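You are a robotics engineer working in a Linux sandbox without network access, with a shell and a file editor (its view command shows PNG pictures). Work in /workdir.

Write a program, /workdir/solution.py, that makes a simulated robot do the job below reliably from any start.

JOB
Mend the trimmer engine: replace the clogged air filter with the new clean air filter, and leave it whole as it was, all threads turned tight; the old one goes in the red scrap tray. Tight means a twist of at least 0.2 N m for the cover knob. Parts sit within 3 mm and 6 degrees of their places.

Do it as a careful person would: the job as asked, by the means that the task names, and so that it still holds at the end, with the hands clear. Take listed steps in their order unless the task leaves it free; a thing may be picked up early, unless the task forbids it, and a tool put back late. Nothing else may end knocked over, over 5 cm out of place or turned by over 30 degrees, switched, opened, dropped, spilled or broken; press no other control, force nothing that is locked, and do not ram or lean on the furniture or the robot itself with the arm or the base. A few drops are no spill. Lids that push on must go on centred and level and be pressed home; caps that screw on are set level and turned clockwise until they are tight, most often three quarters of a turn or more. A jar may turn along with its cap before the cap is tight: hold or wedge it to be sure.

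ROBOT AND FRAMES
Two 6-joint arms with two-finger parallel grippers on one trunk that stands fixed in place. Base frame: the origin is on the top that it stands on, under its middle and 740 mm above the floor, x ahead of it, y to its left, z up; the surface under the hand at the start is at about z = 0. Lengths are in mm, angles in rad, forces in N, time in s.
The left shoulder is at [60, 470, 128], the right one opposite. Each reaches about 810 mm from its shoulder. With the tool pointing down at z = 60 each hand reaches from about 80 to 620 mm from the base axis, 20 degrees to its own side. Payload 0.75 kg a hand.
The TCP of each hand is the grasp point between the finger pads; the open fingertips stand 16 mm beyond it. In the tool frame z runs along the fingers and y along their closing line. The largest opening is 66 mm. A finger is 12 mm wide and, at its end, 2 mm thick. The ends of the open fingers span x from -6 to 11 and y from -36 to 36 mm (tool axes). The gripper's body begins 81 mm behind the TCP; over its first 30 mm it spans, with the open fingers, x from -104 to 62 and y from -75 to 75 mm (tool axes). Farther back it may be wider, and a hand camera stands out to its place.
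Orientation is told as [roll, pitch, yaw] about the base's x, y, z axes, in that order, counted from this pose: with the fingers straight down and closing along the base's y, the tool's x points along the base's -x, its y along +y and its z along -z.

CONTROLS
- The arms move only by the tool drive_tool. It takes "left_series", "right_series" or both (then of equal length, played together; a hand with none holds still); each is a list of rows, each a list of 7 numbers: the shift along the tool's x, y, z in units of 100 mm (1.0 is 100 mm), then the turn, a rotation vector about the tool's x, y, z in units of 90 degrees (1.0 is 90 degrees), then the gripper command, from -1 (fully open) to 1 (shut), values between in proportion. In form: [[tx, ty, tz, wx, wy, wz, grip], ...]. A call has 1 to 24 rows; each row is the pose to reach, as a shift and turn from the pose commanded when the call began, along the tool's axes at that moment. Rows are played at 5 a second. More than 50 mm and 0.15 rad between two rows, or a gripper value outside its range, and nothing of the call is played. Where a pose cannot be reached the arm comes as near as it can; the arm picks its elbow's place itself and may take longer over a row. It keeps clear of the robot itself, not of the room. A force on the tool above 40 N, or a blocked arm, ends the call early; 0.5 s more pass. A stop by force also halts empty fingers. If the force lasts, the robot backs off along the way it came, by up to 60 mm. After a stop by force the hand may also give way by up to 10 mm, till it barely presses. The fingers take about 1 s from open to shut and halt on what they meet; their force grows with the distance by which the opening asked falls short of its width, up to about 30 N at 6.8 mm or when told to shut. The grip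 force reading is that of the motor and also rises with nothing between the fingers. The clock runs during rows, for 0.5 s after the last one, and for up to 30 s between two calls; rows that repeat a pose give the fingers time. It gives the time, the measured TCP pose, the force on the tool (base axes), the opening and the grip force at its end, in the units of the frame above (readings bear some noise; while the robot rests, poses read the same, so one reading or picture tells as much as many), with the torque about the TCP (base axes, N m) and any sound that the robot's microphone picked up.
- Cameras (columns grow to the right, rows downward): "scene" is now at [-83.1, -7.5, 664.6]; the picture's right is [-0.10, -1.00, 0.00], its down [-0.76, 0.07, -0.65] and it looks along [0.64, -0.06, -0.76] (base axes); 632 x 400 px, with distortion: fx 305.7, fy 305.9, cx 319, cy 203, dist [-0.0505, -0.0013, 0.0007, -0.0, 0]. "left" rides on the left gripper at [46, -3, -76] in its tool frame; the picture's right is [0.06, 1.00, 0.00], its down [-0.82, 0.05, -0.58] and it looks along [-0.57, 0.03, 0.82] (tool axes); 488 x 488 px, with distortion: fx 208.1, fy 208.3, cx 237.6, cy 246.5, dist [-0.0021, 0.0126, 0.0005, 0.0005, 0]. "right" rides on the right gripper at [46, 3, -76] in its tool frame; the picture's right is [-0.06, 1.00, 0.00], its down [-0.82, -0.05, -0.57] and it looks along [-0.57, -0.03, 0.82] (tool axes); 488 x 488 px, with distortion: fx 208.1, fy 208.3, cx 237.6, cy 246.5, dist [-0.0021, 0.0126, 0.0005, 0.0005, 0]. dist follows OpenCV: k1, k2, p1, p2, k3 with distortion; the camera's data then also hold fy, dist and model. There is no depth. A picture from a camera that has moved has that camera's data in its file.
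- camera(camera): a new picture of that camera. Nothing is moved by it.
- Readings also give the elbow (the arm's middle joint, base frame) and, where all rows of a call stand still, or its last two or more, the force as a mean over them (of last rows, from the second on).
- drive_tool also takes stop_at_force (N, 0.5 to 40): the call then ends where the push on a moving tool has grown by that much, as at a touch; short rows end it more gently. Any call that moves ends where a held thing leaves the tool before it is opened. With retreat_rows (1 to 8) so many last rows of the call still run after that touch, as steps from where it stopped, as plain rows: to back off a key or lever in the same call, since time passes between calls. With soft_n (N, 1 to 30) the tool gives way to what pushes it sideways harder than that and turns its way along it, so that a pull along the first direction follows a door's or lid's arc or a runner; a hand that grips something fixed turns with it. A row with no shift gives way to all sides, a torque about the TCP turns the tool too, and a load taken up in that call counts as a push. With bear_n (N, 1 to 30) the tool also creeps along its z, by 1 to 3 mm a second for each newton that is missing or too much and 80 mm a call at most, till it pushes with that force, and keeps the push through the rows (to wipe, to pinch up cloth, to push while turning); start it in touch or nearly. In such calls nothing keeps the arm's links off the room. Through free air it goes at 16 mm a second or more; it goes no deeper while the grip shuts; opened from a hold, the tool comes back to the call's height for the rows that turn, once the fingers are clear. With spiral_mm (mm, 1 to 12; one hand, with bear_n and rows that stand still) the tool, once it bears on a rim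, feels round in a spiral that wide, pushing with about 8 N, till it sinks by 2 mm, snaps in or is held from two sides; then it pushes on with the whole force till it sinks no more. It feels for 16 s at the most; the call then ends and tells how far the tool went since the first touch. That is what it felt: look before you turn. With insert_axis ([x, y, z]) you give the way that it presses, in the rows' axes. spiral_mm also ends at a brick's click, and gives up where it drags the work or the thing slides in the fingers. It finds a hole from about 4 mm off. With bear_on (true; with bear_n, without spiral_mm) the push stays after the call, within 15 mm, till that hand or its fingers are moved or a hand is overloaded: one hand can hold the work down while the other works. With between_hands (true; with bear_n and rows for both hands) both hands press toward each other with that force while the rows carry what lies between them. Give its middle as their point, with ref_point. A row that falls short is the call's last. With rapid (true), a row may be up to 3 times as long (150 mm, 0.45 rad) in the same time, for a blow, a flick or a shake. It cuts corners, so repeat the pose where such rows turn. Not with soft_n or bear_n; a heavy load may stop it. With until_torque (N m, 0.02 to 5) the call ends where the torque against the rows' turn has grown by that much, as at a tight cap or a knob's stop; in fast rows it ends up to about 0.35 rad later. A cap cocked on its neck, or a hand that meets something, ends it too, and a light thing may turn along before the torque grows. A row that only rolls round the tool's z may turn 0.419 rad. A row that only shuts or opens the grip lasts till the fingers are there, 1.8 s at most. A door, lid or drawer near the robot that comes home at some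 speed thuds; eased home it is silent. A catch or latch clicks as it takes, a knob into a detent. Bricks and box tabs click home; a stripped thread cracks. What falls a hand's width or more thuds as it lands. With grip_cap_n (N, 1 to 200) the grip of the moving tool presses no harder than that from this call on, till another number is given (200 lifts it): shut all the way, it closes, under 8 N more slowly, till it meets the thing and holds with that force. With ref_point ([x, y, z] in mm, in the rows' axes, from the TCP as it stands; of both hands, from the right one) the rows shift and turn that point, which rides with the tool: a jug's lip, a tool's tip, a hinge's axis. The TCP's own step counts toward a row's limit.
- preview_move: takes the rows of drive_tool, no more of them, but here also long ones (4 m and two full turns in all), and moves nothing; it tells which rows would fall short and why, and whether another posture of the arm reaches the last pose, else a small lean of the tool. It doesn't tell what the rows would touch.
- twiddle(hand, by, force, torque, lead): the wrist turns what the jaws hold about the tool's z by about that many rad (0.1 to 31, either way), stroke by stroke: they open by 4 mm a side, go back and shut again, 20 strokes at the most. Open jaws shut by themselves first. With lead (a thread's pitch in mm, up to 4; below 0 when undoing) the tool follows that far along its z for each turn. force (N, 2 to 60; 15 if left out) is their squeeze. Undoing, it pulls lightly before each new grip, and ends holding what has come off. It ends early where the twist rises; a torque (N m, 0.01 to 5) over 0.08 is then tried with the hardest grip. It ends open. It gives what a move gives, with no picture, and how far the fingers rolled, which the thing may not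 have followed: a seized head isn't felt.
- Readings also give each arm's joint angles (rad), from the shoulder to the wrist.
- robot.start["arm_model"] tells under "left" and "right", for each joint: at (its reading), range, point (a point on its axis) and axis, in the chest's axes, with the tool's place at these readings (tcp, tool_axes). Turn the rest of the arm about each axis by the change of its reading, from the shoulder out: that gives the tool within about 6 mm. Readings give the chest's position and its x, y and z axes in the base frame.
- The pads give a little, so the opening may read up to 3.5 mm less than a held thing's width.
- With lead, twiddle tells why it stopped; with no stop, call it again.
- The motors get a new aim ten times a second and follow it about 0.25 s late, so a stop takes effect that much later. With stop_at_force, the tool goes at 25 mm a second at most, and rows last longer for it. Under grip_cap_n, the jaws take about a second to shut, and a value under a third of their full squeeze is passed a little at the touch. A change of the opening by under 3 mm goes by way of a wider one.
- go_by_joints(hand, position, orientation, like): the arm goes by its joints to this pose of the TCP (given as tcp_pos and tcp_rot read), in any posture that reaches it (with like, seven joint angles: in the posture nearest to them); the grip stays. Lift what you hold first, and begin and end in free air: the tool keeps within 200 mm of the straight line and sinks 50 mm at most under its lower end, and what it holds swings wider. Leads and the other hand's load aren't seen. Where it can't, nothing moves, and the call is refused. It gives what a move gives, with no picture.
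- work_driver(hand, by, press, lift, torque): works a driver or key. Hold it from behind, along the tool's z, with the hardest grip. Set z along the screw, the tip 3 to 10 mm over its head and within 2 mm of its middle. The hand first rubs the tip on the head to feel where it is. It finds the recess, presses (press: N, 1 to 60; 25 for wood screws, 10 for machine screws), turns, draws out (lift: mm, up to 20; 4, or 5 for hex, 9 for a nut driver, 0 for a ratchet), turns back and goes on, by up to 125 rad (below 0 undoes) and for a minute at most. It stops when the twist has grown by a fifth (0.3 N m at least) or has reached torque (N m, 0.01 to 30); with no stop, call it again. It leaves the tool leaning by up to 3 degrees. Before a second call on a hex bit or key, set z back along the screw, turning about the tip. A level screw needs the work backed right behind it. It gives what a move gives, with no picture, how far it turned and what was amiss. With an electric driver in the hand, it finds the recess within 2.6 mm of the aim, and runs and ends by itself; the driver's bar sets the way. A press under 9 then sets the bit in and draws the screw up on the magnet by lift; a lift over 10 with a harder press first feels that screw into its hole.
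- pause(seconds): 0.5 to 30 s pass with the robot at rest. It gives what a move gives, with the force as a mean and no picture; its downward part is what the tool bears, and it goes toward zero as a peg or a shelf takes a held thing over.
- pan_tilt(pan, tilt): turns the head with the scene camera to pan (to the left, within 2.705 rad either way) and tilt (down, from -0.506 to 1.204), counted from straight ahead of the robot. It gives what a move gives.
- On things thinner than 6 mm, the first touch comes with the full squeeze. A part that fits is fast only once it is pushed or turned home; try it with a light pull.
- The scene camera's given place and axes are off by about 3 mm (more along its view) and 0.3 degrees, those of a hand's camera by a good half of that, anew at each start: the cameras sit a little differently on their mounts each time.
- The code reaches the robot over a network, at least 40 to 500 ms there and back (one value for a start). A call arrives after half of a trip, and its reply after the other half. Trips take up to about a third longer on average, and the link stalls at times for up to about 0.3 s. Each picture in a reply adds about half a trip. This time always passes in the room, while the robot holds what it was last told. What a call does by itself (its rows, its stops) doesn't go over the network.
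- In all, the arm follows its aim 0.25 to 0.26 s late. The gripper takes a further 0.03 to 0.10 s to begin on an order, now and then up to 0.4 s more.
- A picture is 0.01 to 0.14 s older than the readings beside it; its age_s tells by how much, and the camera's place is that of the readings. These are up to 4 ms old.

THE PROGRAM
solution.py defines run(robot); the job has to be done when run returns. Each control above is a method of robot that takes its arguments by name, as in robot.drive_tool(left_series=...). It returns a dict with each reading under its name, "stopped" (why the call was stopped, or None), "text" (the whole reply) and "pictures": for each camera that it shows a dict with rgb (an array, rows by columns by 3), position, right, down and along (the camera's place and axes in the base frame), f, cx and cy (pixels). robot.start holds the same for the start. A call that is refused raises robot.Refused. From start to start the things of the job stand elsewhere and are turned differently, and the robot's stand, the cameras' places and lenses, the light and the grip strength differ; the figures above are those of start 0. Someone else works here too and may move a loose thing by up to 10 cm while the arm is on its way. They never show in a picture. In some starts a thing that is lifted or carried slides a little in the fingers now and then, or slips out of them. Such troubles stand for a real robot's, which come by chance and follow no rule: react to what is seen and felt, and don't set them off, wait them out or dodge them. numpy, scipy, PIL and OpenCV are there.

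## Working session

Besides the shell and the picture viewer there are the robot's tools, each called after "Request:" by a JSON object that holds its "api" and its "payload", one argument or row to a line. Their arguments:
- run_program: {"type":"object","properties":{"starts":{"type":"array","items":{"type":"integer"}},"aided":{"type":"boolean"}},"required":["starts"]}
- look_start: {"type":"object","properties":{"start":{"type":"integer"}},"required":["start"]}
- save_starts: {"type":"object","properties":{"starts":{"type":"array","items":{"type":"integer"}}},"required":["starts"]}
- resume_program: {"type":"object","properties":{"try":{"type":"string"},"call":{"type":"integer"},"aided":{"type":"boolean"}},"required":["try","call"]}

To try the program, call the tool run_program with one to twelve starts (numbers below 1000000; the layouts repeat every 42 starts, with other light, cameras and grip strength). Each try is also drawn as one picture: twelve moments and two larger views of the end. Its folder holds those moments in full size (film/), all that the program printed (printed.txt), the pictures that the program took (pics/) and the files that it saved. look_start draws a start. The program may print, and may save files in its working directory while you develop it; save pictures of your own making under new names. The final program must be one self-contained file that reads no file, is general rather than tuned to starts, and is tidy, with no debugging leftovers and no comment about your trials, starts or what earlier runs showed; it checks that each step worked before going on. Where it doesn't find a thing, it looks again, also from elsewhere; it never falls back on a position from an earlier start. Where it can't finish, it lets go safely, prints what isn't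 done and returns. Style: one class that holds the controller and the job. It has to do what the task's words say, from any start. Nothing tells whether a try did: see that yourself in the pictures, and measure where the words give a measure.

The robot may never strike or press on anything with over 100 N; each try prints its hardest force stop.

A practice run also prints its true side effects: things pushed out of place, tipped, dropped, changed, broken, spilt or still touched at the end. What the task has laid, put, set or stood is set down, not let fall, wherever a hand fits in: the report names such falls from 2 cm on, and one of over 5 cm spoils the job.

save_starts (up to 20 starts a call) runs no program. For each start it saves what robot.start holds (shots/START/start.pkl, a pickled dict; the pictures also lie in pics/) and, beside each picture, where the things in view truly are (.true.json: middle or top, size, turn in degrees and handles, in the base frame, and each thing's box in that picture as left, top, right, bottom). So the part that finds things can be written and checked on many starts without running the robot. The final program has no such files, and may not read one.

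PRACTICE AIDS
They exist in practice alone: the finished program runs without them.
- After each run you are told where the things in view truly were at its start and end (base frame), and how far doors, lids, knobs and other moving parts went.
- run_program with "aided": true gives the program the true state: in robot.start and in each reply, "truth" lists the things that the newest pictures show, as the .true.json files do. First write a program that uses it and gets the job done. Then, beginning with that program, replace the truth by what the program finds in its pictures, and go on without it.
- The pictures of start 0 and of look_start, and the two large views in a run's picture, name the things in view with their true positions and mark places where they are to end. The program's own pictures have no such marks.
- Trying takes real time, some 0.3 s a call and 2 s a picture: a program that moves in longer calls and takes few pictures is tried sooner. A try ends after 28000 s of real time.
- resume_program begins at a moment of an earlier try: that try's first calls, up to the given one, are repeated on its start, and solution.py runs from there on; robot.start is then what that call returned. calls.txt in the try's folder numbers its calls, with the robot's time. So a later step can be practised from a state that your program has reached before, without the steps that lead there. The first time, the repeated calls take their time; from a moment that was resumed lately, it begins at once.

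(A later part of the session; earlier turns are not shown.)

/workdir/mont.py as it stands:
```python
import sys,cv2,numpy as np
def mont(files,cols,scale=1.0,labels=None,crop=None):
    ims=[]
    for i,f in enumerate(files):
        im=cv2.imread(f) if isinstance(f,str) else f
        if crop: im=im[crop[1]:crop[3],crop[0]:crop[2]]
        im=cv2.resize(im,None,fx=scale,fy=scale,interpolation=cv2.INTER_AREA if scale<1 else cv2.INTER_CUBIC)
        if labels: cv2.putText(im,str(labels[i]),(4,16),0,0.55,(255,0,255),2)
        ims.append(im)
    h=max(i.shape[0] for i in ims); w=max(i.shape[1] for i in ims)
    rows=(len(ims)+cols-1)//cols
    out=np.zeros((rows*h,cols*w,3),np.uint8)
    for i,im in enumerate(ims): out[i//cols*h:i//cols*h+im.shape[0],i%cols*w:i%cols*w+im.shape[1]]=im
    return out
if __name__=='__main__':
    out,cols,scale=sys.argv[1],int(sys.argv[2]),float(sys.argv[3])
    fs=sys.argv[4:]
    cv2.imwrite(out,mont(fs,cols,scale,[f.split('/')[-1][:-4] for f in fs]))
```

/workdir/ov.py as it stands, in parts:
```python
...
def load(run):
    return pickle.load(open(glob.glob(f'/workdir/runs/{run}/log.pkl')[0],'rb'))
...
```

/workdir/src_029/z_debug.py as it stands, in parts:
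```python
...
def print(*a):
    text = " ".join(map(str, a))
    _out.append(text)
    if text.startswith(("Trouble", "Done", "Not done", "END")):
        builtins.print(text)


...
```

```bash
cd /workdir; cat runs/034_start242/printed.txt | cut -c1-200 | head -40; grep -n -i "knob" runs/034_start242/debug.txt | cut -c1-200 | head -70
```

```text
Trouble when trying to start the knob on its thread: the knob isn't where it was
Trouble when trying to start the knob on its thread: the knob isn't where it was
Trouble when trying to start the knob on its thread: the knob isn't where it was
Trouble when trying to start the knob on its thread: the knob isn't where it was
Done: the clean filter is in and the knob is tight.
END t 546.0 calls 336 cpu 92
16:STEP undo the knob at n=12 t=18 cpu=9 wall=41
19:[reach_for left knob] n=12 t=18
26:    p19 knob/engine sup 0.90 n 62 strain 0 [-0.45 -0.3  -0.42] [ 0.28  0.01 -0.21]
27:      = knob [-0.45 -0.3  -0.42] [0.28 0.01] yaw -0.2
31:    p24 knob/engine sup 0.92 n 62 strain 0 [-0.42 -0.19 -0.18] [-0.13 -0.03 -1.81]
32:      = knob [-0.42 -0.19  0.25] [-0.13 -0.03] yaw -1.8
37:    p30 knob/engine sup 0.88 n 62 strain 1 [-0.46 -0.23  0.05] [-0.21  0.19 -3.4 ]
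38:      = knob [-0.46 -0.23  1.13] [-0.21  0.19] yaw -3.4
43:    p36 knob/engine sup 0.92 n 60 strain 1 [-0.3  -0.17  0.  ] [-0.19  0.07 -3.86]
44:      = knob [-0.3  -0.17  1.98] [-0.2   0.06] yaw -3.9
49:    p42 knob/engine sup 0.88 n 64 strain 1 [-0.42 -0.22  0.07] [-0.12  0.07 -4.19]
50:      = knob [-0.42 -0.22  2.9 ] [-0.13  0.06] yaw -4.2
55:    p48 knob/engine sup 0.91 n 62 strain 0 [-0.42 -0.18 -0.08] [0.11 0.13 1.5 ]
56:      = knob [-0.42 -0.18  3.66] [0.11 0.12] yaw 1.5
61:    p54 knob/engine sup 0.88 n 63 strain 1 [-0.49 -0.17 -0.12] [ 0.1  -0.12  2.95]
62:      = knob [-0.49 -0.17  4.38] [ 0.1  -0.12] yaw 2.9
67:    p60 knob/engine sup 0.91 n 62 strain 1 [-0.41 -0.26  0.14] [0.23 0.07 2.34]
68:      = knob [-0.41 -0.26  5.36] [0.23 0.07] yaw 2.3
73:[lift_off left knob] n=65 t=116
75:    p67 knob/left sup 0.86 n 43 strain 8 [-0.7   3.33 -0.24] [ 0.67 -1.24  4.52]
77:      = knob [-0.8   1.76 19.25] [ 0.61 -1.68] yaw 45.8 inhand [-3.33  0.7   3.24] [0.72 1.22]
78:STEP lay the knob aside at n=67 t=117 cpu=15 wall=194
79:[plan knob] n=67 t=117
81:[set_down knob] n=67 t=117
83:    p70 knob/left sup 0.77 n 42 strain 0 [ 0.17  0.32 -0.65] [0.69 0.1  0.12]
91:    p75 knob/table sup 0.54 n 63 strain 1 [ 1.28 -3.6   1.38] [-0.15 -0.16 -2.71]
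271:STEP start the knob on its thread at n=184 t=280 cpu=37 wall=460
272:[plan knob] n=184 t=280
274:[reach_for left knob] n=184 t=280
277:    p187 knob/table sup 0.61 n 63 strain 0 [ 0.58 -0.22  0.35] [-0.01 -0.04 -0.73]
280:    p189 knob/table sup 0.55 n 63 strain 1 [-0.34  0.1   0.28] [ 0.01  0.07 -1.61]
284:    p192 knob/table sup 0.49 n 62 strain 2 [-0.29 -0.2   0.91] [-0.03  0.49 -1.93]
285:Trouble when trying to start the knob on its thread: the knob isn't where it was
289:STEP find the knob at n=194 t=296 cpu=40 wall=480
290:[search knob] n=194 t=296
294:[visit knob] n=196 t=298
300:    p198 knob/table sup 0.63 n 60 strain 0 [-1.14  0.01  1.03] [ 0.   -0.28 -1.38]
301:STEP start the knob on its thread at n=198 t=300 cpu=46 wall=497
302:[plan knob] n=198 t=300
304:[reach_for left knob] n=198 t=300
307:    p200 knob/table sup 0.60 n 63 strain 1 [-0.6   0.56 -0.03] [0.08 0.11 6.7 ]
310:    p202 knob/table sup 0.58 n 62 strain 1 [-0.34  0.14  0.29] [-0.02 -0.08 -4.41]
314:    p205 knob/table sup 0.46 n 62 strain 2 [ 0.14 -0.16  1.07] [-0.59  0.08 -4.63]
315:Trouble when trying to start the knob on its thread: the knob isn't where it was
319:STEP find the knob at n=207 t=316 cpu=49 wall=514
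320:[search knob] n=207 t=316
324:[visit knob] n=209 t=317
330:    p211 knob/table sup 0.66 n 64 strain 0 [ 0.21 -0.61  0.52] [0.06 0.09 1.36]
331:STEP start the knob on its thread at n=211 t=320 cpu=55 wall=529
332:[plan knob] n=211 t=320
334:[reach_for left knob] n=211 t=320
337:    p213 knob/table sup 0.63 n 63 strain 0 [ 0.36 -0.16 -0.78] [0.06 0.03 1.53]
340:    p215 knob/table sup 0.58 n 62 strain 1 [-0.18  0.4   1.39] [0.35 0.17 0.69]
344:    p218 knob/table sup 0.47 n 64 strain 4 [-0.06  0.01  1.07] [-0.01  0.04  9.15]
345:Trouble when trying to start the knob on its thread: the knob isn't where it was
349:STEP find the knob at n=220 t=336 cpu=58 wall=548
350:[search knob] n=220 t=336
354:[visit knob] n=222 t=337
360:    p224 knob/table sup 0.68 n 64 strain 0 [ 0.87 -0.39  0.21] [ 0.18 -0.01  0.09]
361:STEP start the knob on its thread at n=224 t=340 cpu=64 wall=560
362:[plan knob] n=224 t=340
364:[reach_for left knob] n=224 t=340
367:    p226 knob/table sup 0.61 n 64 strain 0 [ 0.17 -0.4  -0.09] [ 0.07 -0.17  1.94]
370:    p228 knob/table sup 0.60 n 64 strain 0 [0.14 0.35 0.38] [ 0.12 -0.03 -0.46]
373:    p230 knob/table sup 0.57 n 64 strain 0 [-0.23  0.24  0.21] [ 0.29  0.13 -1.13]
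377:    p233 knob/table sup 0.48 n 60 strain 1 [0.27 0.32 0.08] [ 0.34 -0.29  1.82]
378:Trouble when trying to start the knob on its thread: the knob isn't where it was
385:STEP find the knob at n=238 t=361 cpu=69 wall=587
386:[search knob] n=238 t=361
390:[visit knob] n=240 t=366
```

```bash
cd /workdir; grep -n "    def " src/d_job.py | cut -c1-120; sed -n '/def reach_for/,/def lift_off/p' src/d_job.py
```

```text
36:    def __init__(self, robot):
54:    def read_angles(self, side):
58:    def frame(self, name):
69:    def suppose(self, name, frame, level=6.0, height=1.5, yaw=0.05):
78:    def doubt(self, name, level, yaw):
82:    def hand_over(self, name, owner):
86:    def lose(self, name):
89:    def held(self, side):
92:    def on_stud(self, frame):
95:    def headroom(self, name, frame):
102:    def seated(self, name):
107:    def scrapped(self):
111:    def erectness(self, name):
115:    def upset(self, name):
118:    def engine_model(self):
124:    def obstacles(self, *without):
133:    def call(self, control, **arguments):
144:    def play(self, side, twists, loaded=False, **options):
165:    def drive(self, side, tools, **options):
188:    def move(self, side, goal, step=20.0, **options):
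191:    def rise(self, side, height, step=10.0, **options):
194:    def swing(self, side, goal):
207:    def home(self, side):
210:    def rest(self, side):
215:    def travel(self, side, goal):
220:    def fingers(self, side, opening, squeeze=None):
224:    def width(self, side, name):
228:    def grips(self, side, name):
233:    def calibrate(self, side):
245:    def snap(self, side):
250:    def expect(self, side, name):
262:    def locate(self, side, name, picture, mask):
283:    def observe(self, side, name, picture, mask):
301:    def inspect(self, side, name, picture, mask, *spreads):
315:    def look(self, side, *names):
334:    def overview(self, pan=0.0, tilt=1.0):
344:    def survey(self):
371:    def known_mask(self, picture, camera, *without):
377:    def floor(self, point):
382:    def settled(self, name, frame):
389:    def stance_fits(self, name, yaw, picture, camera, mask, centre, extent, keep):
400:    def visit(self, name, frame, yaw):
433:    def visit_stud(self, name, yaw):
446:    def visit_engine(self, name):
463:    def nearest(self, point):
466:    def lookout(self, side, point, height):
474:    def take_bearings(self, side):
480:    def view(self, side, point, height):
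488:    def comb(self, name, last, picture, camera, mask, centre=(330, 0), extent=(290, 440)):
502:    def hunt(self, name, last):
518:    def search(self, name):
532:    def rooms(self, name, ways, frames):
551:    def free_spots(self, name, shared):
568:    def ways(self, name, frames, count):
582:    def is_free(self, name, frame):
586:    def plan(self, name, goals, merit, enough):
617:    def miss(self, side, goal, point=(0, 0, 12)):
623:    def home_in(self, side, name, hold, height, tolerance):
636:    def lost_sight(self, name):
643:    def reach_for(self, side, name, hold):
660:    def close_on(self, side, name):
669:    def lift_off(self, side, name):
678:    def let_go(self, side, name, owner):
687:    def set_down(self, name, spot):
705:    def fetch(self, name, goals, merit=1.0):
723:    def lay_aside(self, name):
726:    def tip(self, name, spot):
738:    def level_knob(self):
744:    def turn_over(self, name):
770:    def shove(self, name):
792:    def scrap(self):
812:    def thread_on(self, name, yaw, rest):
818:        def goal(height, aside=(0, 0)):
821:        def state():
862:    def fit(self, name):
877:    def sweep(self, side, hold):
887:    def best_stroke(self):
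895:    def knob_yaw(self, stroke):
901:    def spin(self, stroke, yaw, step=0.4, **options):
915:    def reach_for_knob(self, stroke, yaw):
919:    def grip_knob(self, stroke, yaw):
934:    def knob_is_loose(self, side, pull):
943:    def undo_knob(self):
960:    def start_knob(self):
973:    def torque_up(self, stroke):
985:    def tighten_knob(self):
1010:    def check_scrap(self):
1016:    def steps(self):
1036:    def attempt(self, title, method, *arguments):
1045:    def draw_back(self):
1057:    def withdraw(self):
1065:    def mistrust(self):
1072:    def mend(self):
    def reach_for(self, side, name, hold):
        """Brings the open fingers round a part."""
        part, guide = PARTS[name], "engine" if self.owner[name] == "engine" else name
        self.opening[side] = OPEN
        if self.owner[name] == "perch":
            self.take_bearings(side)
        self.travel(side, raised(self.frame(name) @ hold, 75, self.shoulder[side]))
        self.doubt(guide, 2, 0.02)
        if guide not in self.look(side, guide):
            self.lost_sight(guide)
        self.opening[side] = min(girth(part, hold) + 18, OPEN)
        self.home_in(side, name, hold, 26, 1.8)
        self.move(side, self.frame(name) @ hold, 5, stop_at_force=20)
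        level, up, _ = self.miss(side, self.frame(name) @ hold)
        if level > 1.5 or abs(up) > 1.5:
            self.home_in(side, name, hold, 0, 1.2)

    def close_on(self, side, name):
        self.fingers(side, 0, PARTS[name].squeeze)
        if not self.grips(side, name):
            self.fingers(side, OPEN)
            self.rise(side, 40)
            if (name, self.owner[name]) != ("knob", "engine"):
                self.lose(name)
            raise RuntimeError(f"the fingers didn't close on the {PARTS[name].label}")

    def lift_off(self, side, name):
    def reach_for_knob(self, stroke, yaw):
        self.within["knob"] = upright(z=self.within["knob"][2, 3])
        self.reach_for(stroke.side, "knob", upright(yaw=yaw) @ stroke.hold)

    def grip_knob(self, stroke, yaw):
        """Grips the knob squarely at a yaw of the stroke, and gives its height over its seat."""
        side = stroke.side
        self.doubt("engine", 0.7, 0.007)
        if "engine" not in self.look(side, "knob"):
            self.lost_sight("engine")
        self.within["knob"] = upright(z=self.within["knob"][2, 3])
        goal = self.frame("knob") @ upright(yaw=yaw) @ stroke.hold
        for slack in (1.0, 2.0, 2.5, 2.5):
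            level, up, angle = self.miss(side, goal)
            if max(level / 1.2, abs(up) / 1.5, angle / 0.04) > slack:
                self.move(side, goal, 5)
        self.close_on(side, "knob")
        return self.within["knob"][2, 3] - PARTS["knob"].seat

    def knob_is_loose(self, side, pull):
        """Pulls lightly on the gripped knob, and tells whether it follows with less than this pull."""
        start = self.frame(side)
        for height in (3.5, 7):
            self.move(side, upright(z=height) @ start, 2, loaded=True)
            if self.frame(side)[2, 3] - start[2, 3] < 0.45 * height or self.readings[side + "_wrist_force"][2] < -pull:
                return False
        return True

    def undo_knob(self):
        """Unscrews the knob, and tries whether it is off once it has risen or turned by the length of its thread."""
        stroke, self.tight = self.best_stroke(), False
        side, hold, low, high = stroke
        gain = (high - low) / (2 * np.pi)
        self.reach_for_knob(stroke, low)
        for turns in np.arange(gain, 12, gain):
            height = self.grip_knob(stroke, low) + gain
            self.spin(stroke, high)
            self.within["knob"][2, 3] += gain
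            if max(height + 0.7, turns - 1) > THREAD and self.knob_is_loose(side, 11 if turns < THREAD + 3 else 18):
                self.within["knob"] = inverse(self.frame("engine")) @ self.frame(side) @ inverse(hold)
                return self.lift_off(side, "knob")
            self.fingers(side, PARTS["knob"].width + 18)
            self.spin(stroke, low)
        raise RuntimeError("the knob doesn't come off")

    def start_knob(self):
        """Sets the knob on the stud and gives it a first turn, pressing lightly so that the thread catches."""
        part = PARTS["knob"]
        seats = np.array([upright(z=part.seat, yaw=step * np.pi / 8) for step in range(16)])
        self.fetch("knob", self.frame("engine") @ seats)
        side = self.owner["knob"]
        stroke = self.sweep(side, inverse(self.within["knob"]))
        self.thread_on("knob", stroke.high, THREAD + 3)
        self.owner["knob"], self.within["knob"] = "engine", upright(z=part.seat + THREAD)
        self.spin(stroke, stroke.low, bear_n=3, until_torque=0.25)
        self.fingers(side, part.width + 18)
        self.rise(side, 30)

    def torque_up(self, stroke):
        """Turns the gripped knob on in small steps, and tells whether it has come to resist as a tight one does."""
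        side, most = stroke.side, 0.0
        self.fingers(side, 0, 200)
        for _ in range(12):
            if most > TIGHT or self.knob_yaw(stroke) < stroke.low - 0.1:
                break
            self.play(side, [twist_of(inverse(stroke.hold) @ upright(yaw=-0.03) @ stroke.hold)], loaded=True)
            most = max(most, self.readings[side + "_moment"][2])
            print("    tq", self.readings[side + "_moment"], round(self.knob_yaw(stroke), 3))  # DBG
        return most > TIGHT - 0.03

    def tighten_knob(self):
        """Runs the knob down till it is tight on the cover; where it doesn't get there, it comes off again."""
        stroke, part = self.best_stroke(), PARTS["knob"]
        side, _, low, high = stroke
        gain = (high - low) / (2 * np.pi)
        self.reach_for_knob(stroke, high)
        for count in range(int(14 / gain)):
            height = self.grip_knob(stroke, high)
            press = {"bear_n": 3} if height > THREAD - 1.5 else {}
            stopped = self.spin(stroke, low, 0.4 if height > gain + 0.7 else 0.15, until_torque=0.12, **press)
            tight = stopped and self.torque_up(stroke)
            self.fingers(side, part.width + 18)
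            if tight or height > THREAD + 2 - 0.6 * gain * count > 2:
                break
            self.within["knob"][2, 3] -= gain * (not stopped)
            self.spin(stroke, high)
        self.rise(side, 30)
        self.look(side, "knob", "cover")
        self.tight = tight and self.within["knob"][2, 3] < part.seat + 1.5
        if not self.tight:
            self.undo_knob()
            raise RuntimeError("the knob doesn't run down its thread")

    # The whole job

    def check_scrap(self):
        self.lose("old")
        self.checked = self.visit("old", self.last["old"], 0)
        if not self.checked:
            self.owner["old"] = None

    def steps(self):
        """What is still to be done, in order: a title, a method and its arguments."""
        owner = self.owner
        filter_due = not self.seated("new")
        cover_due = filter_due or not self.seated("cover")
        steps = [(not self.mapped, "find the engine and the trays", self.survey)]
        steps += [(owner[name] is None, f"find the {part.label}", self.search, name) for name, part in PARTS.items()]
        steps += [(owner[name] and self.upset(name), f"turn the {part.label} over", self.turn_over, name)
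                  for name, part in PARTS.items()]
        steps += [(cover_due and owner["knob"] == "engine", "undo the knob", self.undo_knob),
                  (cover_due and owner["knob"] != "table", "lay the knob aside", self.lay_aside, "knob"),
                  (filter_due and owner["cover"] != "table", "lay the cover aside", self.lay_aside, "cover"),
                  (not self.scrapped(), "put the clogged filter in the red tray", self.scrap),
                  (filter_due, "fit the clean filter", self.fit, "new"),
                  (cover_due, "fit the cover", self.fit, "cover"),
                  (cover_due or owner["knob"] != "engine", "start the knob on its thread", self.start_knob),
                  (not self.tight, "tighten the knob", self.tighten_knob),
                  (not self.checked, "check the red tray", self.check_scrap)]
        return [step for due, *step in steps if due]

    def attempt(self, title, method, *arguments):
        """Runs a step, and tells whether it worked."""
        try:
            method(*arguments)
            return True
        except (RuntimeError, ValueError, self.robot.Refused) as trouble:
            print(f"Trouble when trying to {title}: {trouble}")
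            return False

    def draw_back(self):
        """Gets the hands clear of the work. An arm whose wrist is bent to its end goes home by its joints."""
        for side in SIDES:
            if not self.resting[side]:
                if not self.held(side):
                    self.fingers(side, OPEN)
                self.rise(side, np.clip(300 - self.frame(side)[2, 3], 0, 60))
                if self.angles[side][4] > WRIST_END:
                    self.call("go_by_joints", hand=side, position=self.home(side)[:3, 3].tolist(),
                              orientation=[0, 0, 0], like=list(self.robot.start[side + "_joint angles"]))
                    self.slack[side] = np.zeros(6)

    def withdraw(self):
        """Sets down what the hands still hold, and brings the arms to rest."""
        for side in SIDES:
            if self.held(side):
                (self.turn_over if self.upset(self.held(side)) else self.lay_aside)(self.held(side))
        for side in SIDES:
            self.rest(side)

    def mistrust(self):
        """Has the engine, the trays and the parts that have fallen awry looked for again."""
        self.mapped = False
        for name, owner in self.owner.items():
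            if owner == "perch" or owner == "table" and self.upset(name):
                self.lose(name)

    def mend(self):
        failures = Counter()
        for _ in range(80):
            steps = self.steps()
            if not steps or failures[steps[0][0]] == 7:
                break
            title = steps[0][0]
            self.margin = MARGIN if failures[title] < 2 else MARGIN / 8
            if not self.attempt(*steps[0]):
                failures[title] += 1
                self.attempt("draw the hands back", self.draw_back)
                if failures[title] == 4:
                    self.mistrust()
        undone = [title for title, *_ in self.steps()]
        for _ in range(3):
            if self.attempt("bring the arms to rest", self.withdraw):
                break
            self.attempt("draw the hands back", self.draw_back)
        print("Not done: " + "; ".join(undone) if undone else "Done: the clean filter is in and the knob is tight.")


def run(robot):
    Mechanic(robot).mend()
```

```bash
cd /workdir; cat ov.py | head -50; rm -f v/a.png; python ov.py 034_start242 1 3 189 192 205 218 233 75; ls v/a.png
```

```text
# ov.py RUN n[:crop] ... : overlays of traces
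import sys,pickle,json,glob
exec(''.join(open(f'/workdir/src/{n}.py').read() for n in('a_head','b_vision','c_arm')))
from mont import mont
np.set_printoptions(precision=2,suppress=True,linewidth=200)
import functools
@functools.lru_cache(8)
def load(run):
    return pickle.load(open(glob.glob(f'/workdir/runs/{run}/log.pkl')[0],'rb'))
def pic(run,n):
    cams=[l[0] for l in load(run)['log'] if l[1]=='camera']
    f=sorted([f for f in glob.glob(f'/workdir/runs/{run}/pics/*.png') if '/000_' not in f],key=lambda f:int(f.split('/')[-1].split('_')[0]))[cams.index(n)-len(cams)]; j=json.load(open(f[:-4]+'.json'))
    j=j.get('camera',j); j['rgb']=cv2.imread(f)[...,::-1].copy(); return j
def mask_of(t): return np.unpackbits(t['mask']).reshape(488,488)
def model_of(t): return Shape(*t['model']) if t['model'] else TRAY if t['name']=='tray' else PARTS[t['name']].shape
def draw(c,model,T,s,mask,im):
    k,X,uv,n=sight(c,model,T,mask)
    if len(k)==0: return im
    off,g=steps_across(c['rgb'].astype(np.float32),k,uv,n,3); good=((np.abs(off)<1)&(g>6)).any(1)
    for p,o in zip(uv,good): cv2.circle(im,tuple(((p+.5)*s*8-4).astype(int)),int(8*1.3),(0,200,0) if o else (255,0,255),-1,cv2.LINE_AA,3)
    return im
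def overlay(run,L,n,s=1.0,crop=None):
    c=pic(run,n); im=cv2.resize(c['rgb'][...,::-1],None,fx=s,fy=s,interpolation=cv2.INTER_CUBIC)
    for t in L['traces']:
        if t['n']==n: draw(c,model_of(t),t['fit'][0],s,mask_of(t),im)
    if crop: im=im[int(crop[1]*s):int(crop[3]*s),int(crop[0]*s):int(crop[2]*s)]
    return im
if __name__=='__main__':
    run,s,cols=sys.argv[1],float(sys.argv[2]),int(sys.argv[3]); L=load(run); a=sys.argv[4:]; crop=None
    if ',' in a[0]: crop=list(map(int,a.pop(0).split(',')))
    cv2.imwrite('/workdir/v/a.png',mont([overlay(run,L,int(n),s,crop) for n in a],cols,1,a))
v/a.png
```

View /workdir/v/a.png

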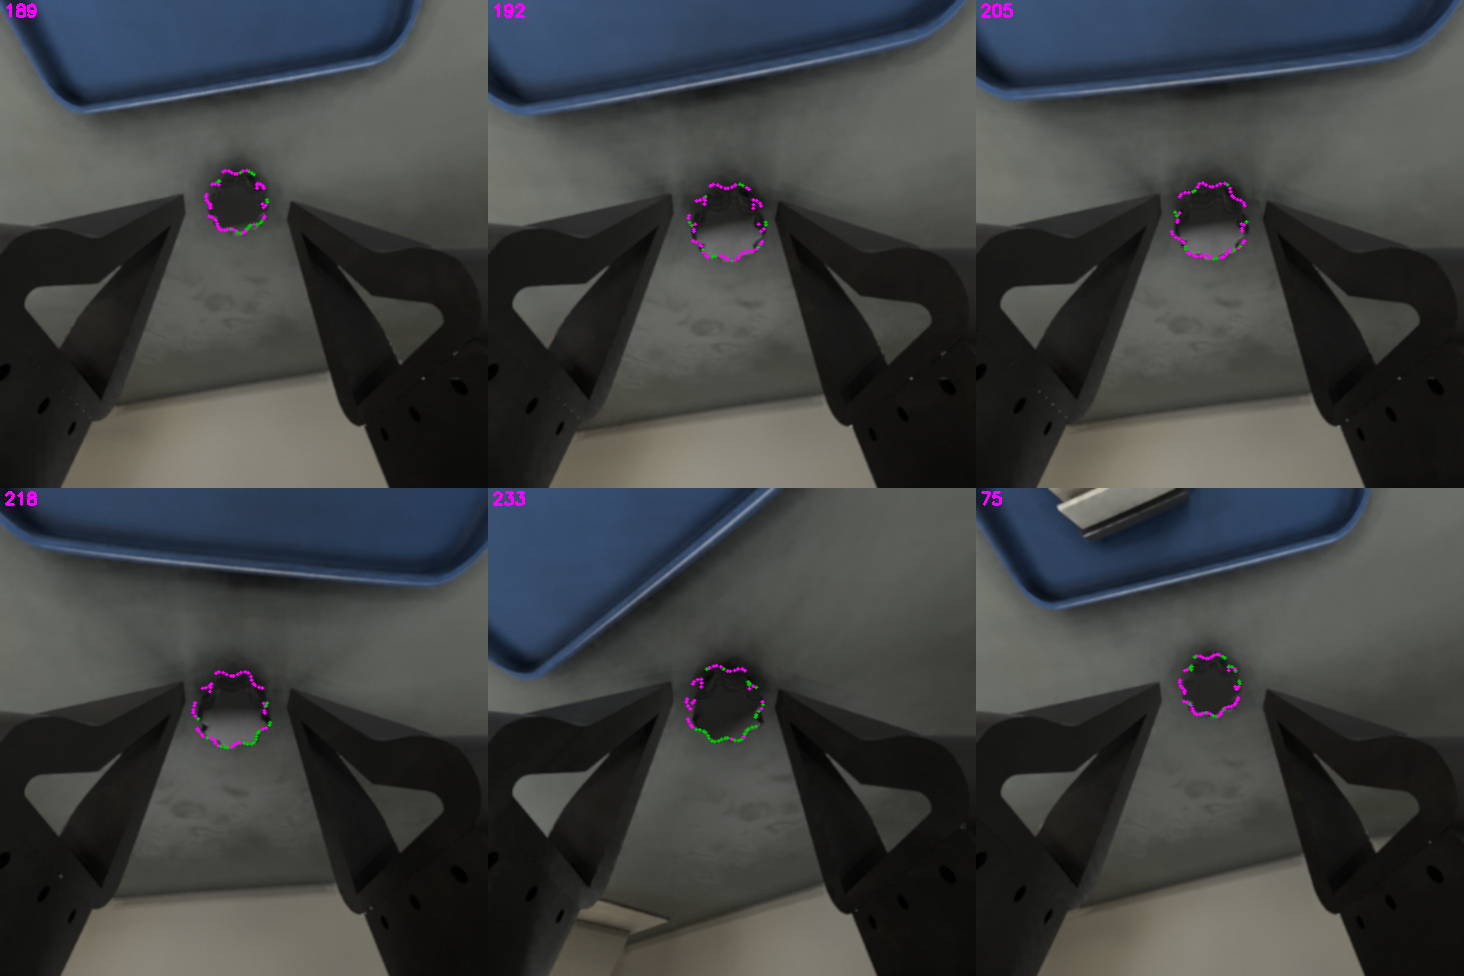

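```bash
cd /workdir; sed -n '/def snap/,/def overview/p' src/d_job.py; sed -n '/def miss/,/def reach_for/p' src/d_job.py; grep -n -A12 "^PARTS" src/a_head.py; grep -n -B1 -A22 "^def knob_shape\|^KNOB" src/a_head.py | head -60
```

```text
    def snap(self, side):
        """A picture from a hand's camera, with a mask of its fingers and of what glare has burnt out."""
        picture = self.call("camera", camera=side)["pictures"][side]
        return picture, finger_mask(picture, self.mount[side], self.readings[side + "_width"]) | burnt(picture)

    def expect(self, side, name):
        """A standing thing's pose in a hand's camera, how that moves with the state, and its spread."""
        tool, thing = self.frame(side), self.frame(name)
        twists = forward(self.chain[side], self.angles[side] + self.state[SLOTS[side]][:6])[1]
        slopes = np.zeros((6, len(self.state)))
        slopes[:, SLOTS[side]] = -twist_map(inverse(thing)) @ np.c_[twists, np.eye(6)[:, :3]]
        slopes[:, SLOTS[name]] = np.kron(np.eye(2), thing[:3, :3].T)[:, [0, 1, 2, 5]]
        shake = twist_map(inverse(thing) @ tool)
        noise = shake @ variances(0.3, 0.3, 0.3, 0.002, 0.002, 0.002) @ shake.T
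        noise += variances(0.15, 0.15, 0.15, *{"engine": 3 * [0.001], "knob": (0.02, 0.02, 0.1)}.get(name, 3 * [0.008]))
        return inverse(tool @ self.mount[side]) @ thing, slopes, slopes @ self.spread @ slopes.T + noise

    def locate(self, side, name, picture, mask):
        """The fit of a standing thing in a hand's picture.

        Where the engine fits clearly better without trust in the arm's offsets or its own place, that is given up.
        """
        prior, _, spread = self.expect(side, name)
        if name in PARTS:
            return match(picture, PARTS[name], prior, spread, mask)
        fit = track(picture, self.engine_model() if name == "engine" else TRAY, prior, spread, mask)
        if name == "engine" and fit.support < 0.7 and fit.count > 60:
            trusted = kept = self.spread
            for owner, doubts in ((side, (0, 0, 0, 0.04, 0.04, 0.04, 0, 0, 0)), (name, (12, 12, 0, 0.08))):
                self.spread = trusted.copy()
                self.spread[SLOTS[owner], SLOTS[owner]] += variances(*doubts)
                second = track(picture, self.engine_model(), prior, self.expect(side, name)[2], mask)
                print("    wide", owner, round(fit.support, 2), round(second.support, 2))  # DBG
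                if second.support > max(fit.support + 0.1, 0.55):
                    fit, kept = second, self.spread
            self.spread = kept
        return fit

    def observe(self, side, name, picture, mask):
        """Corrects the state by a standing thing in a hand's picture, and tells whether it was there."""
        fit, proof = self.locate(side, name, picture, mask), PARTS[name].proof if name in PARTS else 0.47
        prior, _, spread = self.expect(side, name)
        self.trace(side, name, picture, mask, prior, spread, fit)  # DBG
        if (fit.count < 15 or fit.support < max(proof, 0.85 - fit.count / 130) or strain(prior, fit.frame, spread) > 90
                or name in PARTS and fit.support < 0.8 and not looks_like(picture, PARTS[name], fit.frame, mask)):
            return False
        before = self.state.copy()
        for _ in range(3):
            prior, slopes, spread = self.expect(side, name)
            stiffness = np.linalg.inv(spread)
            gain = self.spread @ slopes.T @ stiffness
            self.state = before + gain @ (twist_of(inverse(prior) @ fit.frame) + slopes @ (self.state - before))
        self.spread -= gain @ (spread - np.linalg.inv(fit.information + stiffness)) @ gain.T
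        self.spread = (self.spread + self.spread.T) / 2
        return True

    def inspect(self, side, name, picture, mask, *spreads):
        """Measures how a part sits in the hand, on the engine or on a perch; gives the support, or 0 if it's gone."""
        camera = self.frame(side) @ self.mount[side]
        prior, fit = inverse(camera) @ self.frame(name), None
        for spread in spreads:
            if not fit or fit.support < 0.7:
                trial = match(picture, PARTS[name], prior, spread, mask)
                self.trace(side, name, picture, mask, prior, spread, trial)  # DBG
                fit = trial if not fit or trial.support > fit.support + 0.04 else fit
        if fit.support < PARTS[name].proof - 0.05 or fit.count < 20:
            return 0
        self.within[name] = inverse(self.frame(self.owner[name])) @ camera @ fit.frame
        return fit.support

    def look(self, side, *names):
        """Looks at what the hand holds, the engine and the named things; gives those that were seen."""
        picture, mask = self.snap(side)
        seen, held = set(), self.held(side)
        if held:
            if self.inspect(side, held, picture, mask, SHIFTED, SLIPPED):
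                seen.add(held)
            mask = mask | shadow(picture, inverse(self.mount[side]) @ self.within[held], bulk_of(PARTS[held]), 1.5)
        for name in dict.fromkeys(("engine", *names)):
            if self.owner.get(name) == "engine":
                if "engine" in seen and self.inspect(side, name, picture, mask, SETTLED):
                    seen.add(name)
            elif self.owner.get(name) == "perch":
                if self.inspect(side, name, picture, mask, SHIFTED, SLIPPED):
                    seen.add(name)
            elif self.observe(side, name, picture, mask):
                seen.add(name)
        return seen

    def overview(self, pan=0.0, tilt=1.0):
    def miss(self, side, goal, point=(0, 0, 12)):
        """How far a point of the tool is from where it would be at a goal: sideways, upward, and in turn."""
        tool = self.frame(side)
        error = carry(tool, point) - carry(goal, point)
        return np.hypot(*error[:2]), error[2], np.linalg.norm(twist_of(inverse(goal) @ tool)[3:])

    def home_in(self, side, name, hold, height, tolerance):
        """Brings the open hand to a height over its hold on a part, by sight."""
        guide = "engine" if self.owner[name] == "engine" else name
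        for _ in range(6):
            self.move(side, raised(self.frame(name) @ hold, height, self.shoulder[side]))
            if guide not in self.look(side, guide):
                self.lost_sight(guide)
            level, up, angle = self.miss(side, raised(self.frame(name) @ hold, height, self.shoulder[side]))
            if level < tolerance and abs(up) < 2 * tolerance and angle < 0.02 * tolerance:
                return
        if level > 2 * tolerance:
            raise RuntimeError(f"the hand doesn't come to rest over the {PARTS[name].label}")

    def lost_sight(self, name):
        if name in PARTS:
            self.lose(name)
            raise RuntimeError(f"the {PARTS[name].label} isn't where it was")
        self.mapped = False
        raise RuntimeError(f"the {name} isn't where it was")

    def reach_for(self, side, name, hold):
289:PARTS = {"knob": Part("knob", KNOB, KNOB.edges[:0], LOBES,
290-                      colours=(GREY, GREY), glare=200, proof=0.5, leeway=0.1,
291-                      half=(17, 17), height=20, period=np.pi / 4, seat=58, entry=11, width=32, hold=3, squeeze=25),
292-         "cover": Part("cover", COVER, COVER.edges, [(COVER, 0)],
293-                       colours=(YELLOW, YELLOW), glare=300, proof=0.55, leeway=0.0,
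294-                       half=(30, 47), height=38, period=2 * np.pi, seat=38, entry=24, width=59, hold=-11, squeeze=25),
295-         "old": Part("clogged filter", FILTER, rim((0, 0, 0), 6.8, EZ, kind=MARK), PLEATS,
296-                     colours=(BROWN, GREY), glare=160, proof=0.64, leeway=0.17,
297-                     half=(23.5, 38.5), height=22, period=np.pi, seat=22, entry=STUD, width=44.5, hold=3, squeeze=20)}
298:PARTS["new"] = PARTS["old"]._replace(label="clean filter", colours=(CREAM, GREY), glare=300)
299-ENGINE, TRAY, LEAFLET = engine_shape(), tray_shape(), leaflet_shape()
300-FAR_KNOB, FAR_FILTER = far_knob_shape(), far_filter_shape()
301-
302-# Boxes for the hands to keep clear of, each in its owner's frame, and points that fill a hand.
303-ENGINE_BULK = np.array([((-38, -68, 0), (144, 80, 57)), ((84, -84, 30), (120, -50, 73)),
304-                        ((-65, -36, 50), (115, 48, 133)), ((110, -52, 38), (171, 62, 146)),
305-                        ((-32, -49, 110), (32, 49, SEAT + 4)), ((50, -30, 110), (134, 80, 163)),
306-                        ((59, -29, 163), (130, 69, 185)), ((84, 18, 185), (106, 44, 198)),
307-                        ((-4, -4, SEAT), (4, 4, SEAT + STUD))]) - SEAT * EZ
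308-LEAFLET_BULK = np.array([((-212, 25 * k - 3, 0), (212, 195, 44 * k + 44)) for k in range(6)], float)
309-TRAY_BULK = np.array([((-76, -76, 0), (76, 76, 12))], float)
310-WALL_BULK = np.array([((5, -900, 0), (200, 900, 700)), ((-28, -900, 255), (200, 900, 292))], float)
184-
185:def knob_shape():
186-    """Like the other parts, the knob has its origin in the middle of its top."""
187-    radii = np.array([17.0 if lobe == "1" else 14.2 for lobe in "00100110011001110111011100110011"])
188-    angles = np.arange(32) * np.pi / 16
189-    spokes = np.c_[np.cos(angles), np.sin(angles), np.zeros(32)]
190-    corners = radii[:, None] * spokes
191-    sides = np.roll(corners, -1, 0) - corners
192-    out = np.cross(sides, EZ) / np.linalg.norm(sides, axis=1, keepdims=True)
193-    edges = [edge_rows(corners + share * sides + z * EZ, face, out)
194-             for share in (0.3, 0.7) for z, face in ((-1.3, EZ), (-13.8, -EZ))]
195-    edges += [edge_rows(10 * spokes - 20 * EZ, (spokes - EZ) / 2 ** 0.5, (spokes + EZ) / 2 ** 0.5, kind=MARK),
196-              rim((0, 0, -20), 3.3, -EZ, 12, MARK)]
197-    return shape(edges, [((-7, -7, -20), (7, 7, 0)), ((-10, -10, -13.8), (10, 10, -2.5)),
198-                         ((-13.5, -4.5, -13.8), (13.5, 4.5, -2.5)), ((-4.5, -13.5, -13.8), (4.5, 13.5, -2.5))])
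199-
200-
201-def far_knob_shape():
202-    """The knob without its lobes, whose turn is unknown at first."""
203-    return shape([rim((0, 0, -1), 16, EZ, 24, CREASE), rim((0, 0, -13.8), 16, -EZ, 24, CREASE),
204-                  rod((0, 0, -13.8), (0, 0, -1), 16, 3), rim((0, 0, -20), 10, -EZ, 16, CREASE),
205-                  rim((0, 0, -20), 3.3, -EZ, 8, MARK)],
206-                 [((-7, -7, -20), (7, 7, 0)), ((-11, -11, -13.5), (11, 11, -1.3))])
207-
--
284-
285:KNOB, COVER, FILTER = knob_shape(), cover_shape(), filter_shape()
286-GREY, YELLOW, BROWN, CREAM = (0.35, 0.33, 0.32), (0.46, 0.37, 0.17), (0.44, 0.32, 0.24), (0.37, 0.34, 0.29)
287-LOBES = [(assembly([KNOB], [upright(yaw=step * np.pi / 16)]), 0) for step in range(32)]
288-PLEATS = [(FILTER, PLEAT * step) for step in range(-2, 3)]
289-PARTS = {"knob": Part("knob", KNOB, KNOB.edges[:0], LOBES,
290-                      colours=(GREY, GREY), glare=200, proof=0.5, leeway=0.1,
291-                      half=(17, 17), height=20, period=np.pi / 4, seat=58, entry=11, width=32, hold=3, squeeze=25),
292-         "cover": Part("cover", COVER, COVER.edges, [(COVER, 0)],
293-                       colours=(YELLOW, YELLOW), glare=300, proof=0.55, leeway=0.0,
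294-                       half=(30, 47), height=38, period=2 * np.pi, seat=38, entry=24, width=59, hold=-11, squeeze=25),
295-         "old": Part("clogged filter", FILTER, rim((0, 0, 0), 6.8, EZ, kind=MARK), PLEATS,
296-                     colours=(BROWN, GREY), glare=160, proof=0.64, leeway=0.17,
297-                     half=(23.5, 38.5), height=22, period=np.pi, seat=22, entry=STUD, width=44.5, hold=3, squeeze=20)}
298-PARTS["new"] = PARTS["old"]._replace(label="clean filter", colours=(CREAM, GREY), glare=300)
299-ENGINE, TRAY, LEAFLET = engine_shape(), tray_shape(), leaflet_shape()
300-FAR_KNOB, FAR_FILTER = far_knob_shape(), far_filter_shape()
301-
302-# Boxes for the hands to keep clear of, each in its owner's frame, and points that fill a hand.
303-ENGINE_BULK = np.array([((-38, -68, 0), (144, 80, 57)), ((84, -84, 30), (120, -50, 73)),
304-                        ((-65, -36, 50), (115, 48, 133)), ((110, -52, 38), (171, 62, 146)),
305-                        ((-32, -49, 110), (32, 49, SEAT + 4)), ((50, -30, 110), (134, 80, 163)),
306-                        ((59, -29, 163), (130, 69, 185)), ((84, 18, 185), (106, 44, 198)),
307-                        ((-4, -4, SEAT), (4, 4, SEAT + STUD))]) - SEAT * EZ
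```

```bash
cd /workdir; cat > a23.py <<'EOF'
import sys,glob,re
from ov import *
rows=[]
for d in sorted(glob.glob('runs/02[6-9]_*')+glob.glob('runs/03*_*')):
    run=d.split('/')[1]
    try: L=load(run)
    except Exception as e: continue
    for t in L['traces']:
        if t['name']=='knob' and not t['model']:
            rows.append((run,t))
print(rows[0][1].keys())
import collections
out=[]
for run,t in rows:
    S=t['spread']; f=t['fit']
    if t.get('owner','table')!='table': continue
    out.append((f[2] if np.isscalar(f[2]) else f[1],run,t['n'],np.sqrt(S[0,0]+S[1,1])))
out.sort(key=lambda r:r[0])
print(len(out))
for r in out[:45]: print(round(float(r[0]),2),r[1],r[2],round(r[3],2))
EOF
sed -n 1,200p src/z_debug.py | grep -n -A22 "def trace"; grep -n "^Fit" src/*.py
```

```text
54:    def trace(self, side, name, picture, mask, prior, spread, fit):
55-        model = self.engine_model() if name == "engine" else None
56-        self.traces.append(dict(n=self.n, side=side, name=name, mask=np.packbits(mask), prior=prior, spread=spread, fit=tuple(fit), model=model and tuple(model), owner=self.owner.get(name)))
57-        t = twist_of(inverse(prior) @ fit.frame)
58-        print(f"    p{self.n} {name}/{self.owner.get(name, '')} sup {fit.support:.2f} n {fit.count} strain {strain(prior, fit.frame, spread):.0f}", t[:3], np.degrees(t[3:]))
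59-
60-    def note(self, name, camera, mask, middle, yaw):
61-        self.traces.append(dict(n=self.n, side="", name=name, mask=np.packbits(mask), camera=camera, middle=middle, yaw=yaw, truths=dict(self.truths), owner="note", fit=(np.eye(4), 0, 0, 0), model=None))
62-
63-    def record(self, name, views, model):
64-        ns = [l[0] for l in self.log if l[1] == "camera"][-3:]
65-        self.traces.append(dict(n=-1, owner="perch_views", name=name, views=[(n, f, np.packbits(m)) for n, (_, f, m) in zip(ns, views)], stack=tuple(model), engine=self.frame("engine"), truths=dict(self.truths)))
66-
67-    def look(self, side, *names):
68-        seen = super().look(side, *names)
69-        out = []
70-        for name in seen:
71-            if name in PARTS and self.owner[name] != "table":
72-                f = inverse(self.frame("engine")) @ self.frame(name)
73-                if np.hypot(*f[:2, 3]) < 15:
74-                    out += [name, f[:3, 3] - PARTS[name].seat * EZ, np.degrees(twist_of(upright(yaw=-heading(f)) @ f)[3:5]), "yaw %.1f" % np.degrees(heading(f))]
75-                if self.owner[name] in SIDES:
76-                    w = self.within[name]
src/b_vision.py:5:Fit = namedtuple("Fit", "frame support count information")
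```

```bash
cd /workdir; sed -i 's/f\[2\] if np.isscalar(f\[2\]) else f\[1\]/f[1]/' a23.py; timeout 500 python a23.py 2>&1 | tail -48
```

```text
Traceback (most recent call last):
  File "/workdir/a23.py", line 9, in <module>
    if t['name']=='knob' and not t['model']:
                                 ~^^^^^^^^^
KeyError: 'model'
```

```bash
cd /workdir; cat runs/034_start266/printed.txt | cut -c1-160 | head -20; grep -n "STEP\|Trouble" runs/034_start266/debug.txt | cut -c1-150 | head -60
```

```text
Trouble when trying to put the clogged filter in the red tray: the clogged filter has left the fingers
Trouble when trying to put the clogged filter in the red tray: the clogged filter has left the fingers
Trouble when trying to put the clogged filter in the red tray: the fingers didn't close on the clogged filter
Trouble when trying to put the clogged filter in the red tray: the clogged filter has left the fingers
Trouble when trying to fit the clean filter: the clean filter has left the fingers
Trouble when trying to fit the clean filter: the clean filter has left the fingers
Done: the clean filter is in and the knob is tight.
END t 723.8 calls 420 cpu 125
1:STEP find the engine and the trays at n=0 t=0 cpu=0 wall=0
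5:STEP find the clean filter at n=6 t=9 cpu=4 wall=15
17:STEP undo the knob at n=12 t=22 cpu=11 wall=49
87:STEP lay the knob aside at n=75 t=139 cpu=19 wall=226
101:STEP lay the cover aside at n=83 t=154 cpu=21 wall=252
132:STEP put the clogged filter in the red tray at n=105 t=186 cpu=25 wall=310
143:Trouble when trying to put the clogged filter in the red tray: the clogged filter has left the fingers
144:STEP draw the hands back at n=112 t=203 cpu=28 wall=331
147:STEP find the clogged filter at n=114 t=206 cpu=28 wall=334
153:STEP put the clogged filter in the red tray at n=116 t=209 cpu=29 wall=339
169:Trouble when trying to put the clogged filter in the red tray: the clogged filter has left the fingers
170:STEP draw the hands back at n=125 t=228 cpu=33 wall=368
173:STEP find the clogged filter at n=127 t=231 cpu=33 wall=371
190:STEP put the clogged filter in the red tray at n=136 t=251 cpu=46 wall=409
213:Trouble when trying to put the clogged filter in the red tray: the fingers didn't close on the clogged filter
214:STEP draw the hands back at n=150 t=281 cpu=52 wall=447
217:STEP find the clogged filter at n=152 t=284 cpu=52 wall=449
228:STEP put the clogged filter in the red tray at n=156 t=290 cpu=58 wall=469
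286:Trouble when trying to put the clogged filter in the red tray: the clogged filter has left the fingers
287:STEP draw the hands back at n=194 t=353 cpu=67 wall=550
290:STEP find the engine and the trays at n=196 t=357 cpu=67 wall=554
293:STEP find the clogged filter at n=200 t=364 cpu=69 wall=565
304:STEP put the clogged filter in the red tray at n=204 t=374 cpu=75 wall=582
355:STEP fit the clean filter at n=236 t=421 cpu=80 wall=646
375:Trouble when trying to fit the clean filter: the clean filter has left the fingers
376:STEP draw the hands back at n=248 t=440 cpu=82 wall=668
379:STEP find the clean filter at n=250 t=444 cpu=82 wall=671
390:STEP fit the clean filter at n=254 t=449 cpu=88 wall=683
403:Trouble when trying to fit the clean filter: the clean filter has left the fingers
404:STEP draw the hands back at n=261 t=463 cpu=89 wall=699
407:STEP find the clean filter at n=263 t=467 cpu=89 wall=701
418:STEP fit the clean filter at n=267 t=472 cpu=96 wall=714
464:STEP fit the cover at n=290 t=507 cpu=101 wall=766
529:STEP start the knob on its thread at n=327 t=551 cpu=106 wall=844
581:STEP tighten the knob at n=358 t=601 cpu=112 wall=950
652:STEP check the red tray at n=416 t=710 cpu=121 wall=1139
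660:STEP bring the arms to rest at n=419 t=718 cpu=125 wall=1152
```

```bash
cd /workdir; sed -i "s/t\['name'\]=='knob' and not t\['model'\]/t['name']=='knob' and 'spread' in t/" a23.py; timeout 500 python a23.py 2>&1 | tail -48
```

```text
dict_keys(['n', 'side', 'name', 'mask', 'prior', 'spread', 'fit', 'model', 'owner'])
429
0.03 033_start230 200 0.98
0.03 031_start214 220 0.97
0.03 032_start151 289 0.97
0.05 029_start145 234 0.99
0.46 034_start242 205 0.81
0.47 034_start242 218 0.81
0.47 031_start214 230 0.99
0.48 034_start242 233 0.75
0.49 034_start242 192 0.79
0.51 034_start244 77 6.15
0.52 031_start214 228 3.04
0.54 034_start242 250 0.68
0.54 033_start234 217 0.65
0.54 034_start242 75 6.45
0.55 034_start240 79 6.69
0.55 034_start242 189 0.98
0.55 034_start242 248 0.75
0.56 029_start150 82 6.59
0.56 034_start242 246 1.04
0.56 029_start147 74 6.63
0.56 033_start234 212 0.98
0.57 028_start139 342 1.0
0.57 033_start234 77 6.55
0.57 034_start242 230 0.74
0.58 034_start242 202 1.01
0.58 028_start139 344 0.75
0.58 034_start244 215 3.91
0.58 034_start242 215 1.01
0.58 034_start242 244 3.05
0.59 028_start131 72 6.52
0.59 033_start234 215 0.78
0.6 034_start242 200 3.04
0.6 034_start242 228 1.0
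0.6 031_start214 226 6.34
0.6 031_start214 218 3.82
0.61 034_start242 226 3.05
0.61 032_start142 284 4.03
0.61 034_start242 187 3.94
0.61 033_start234 210 3.8
0.61 031_start217 226 3.76
0.61 031_start217 76 6.6
0.62 032_start155 76 6.59
0.63 034_start242 198 6.35
0.63 034_start242 213 3.04
0.63 032_start158 77 6.53
```

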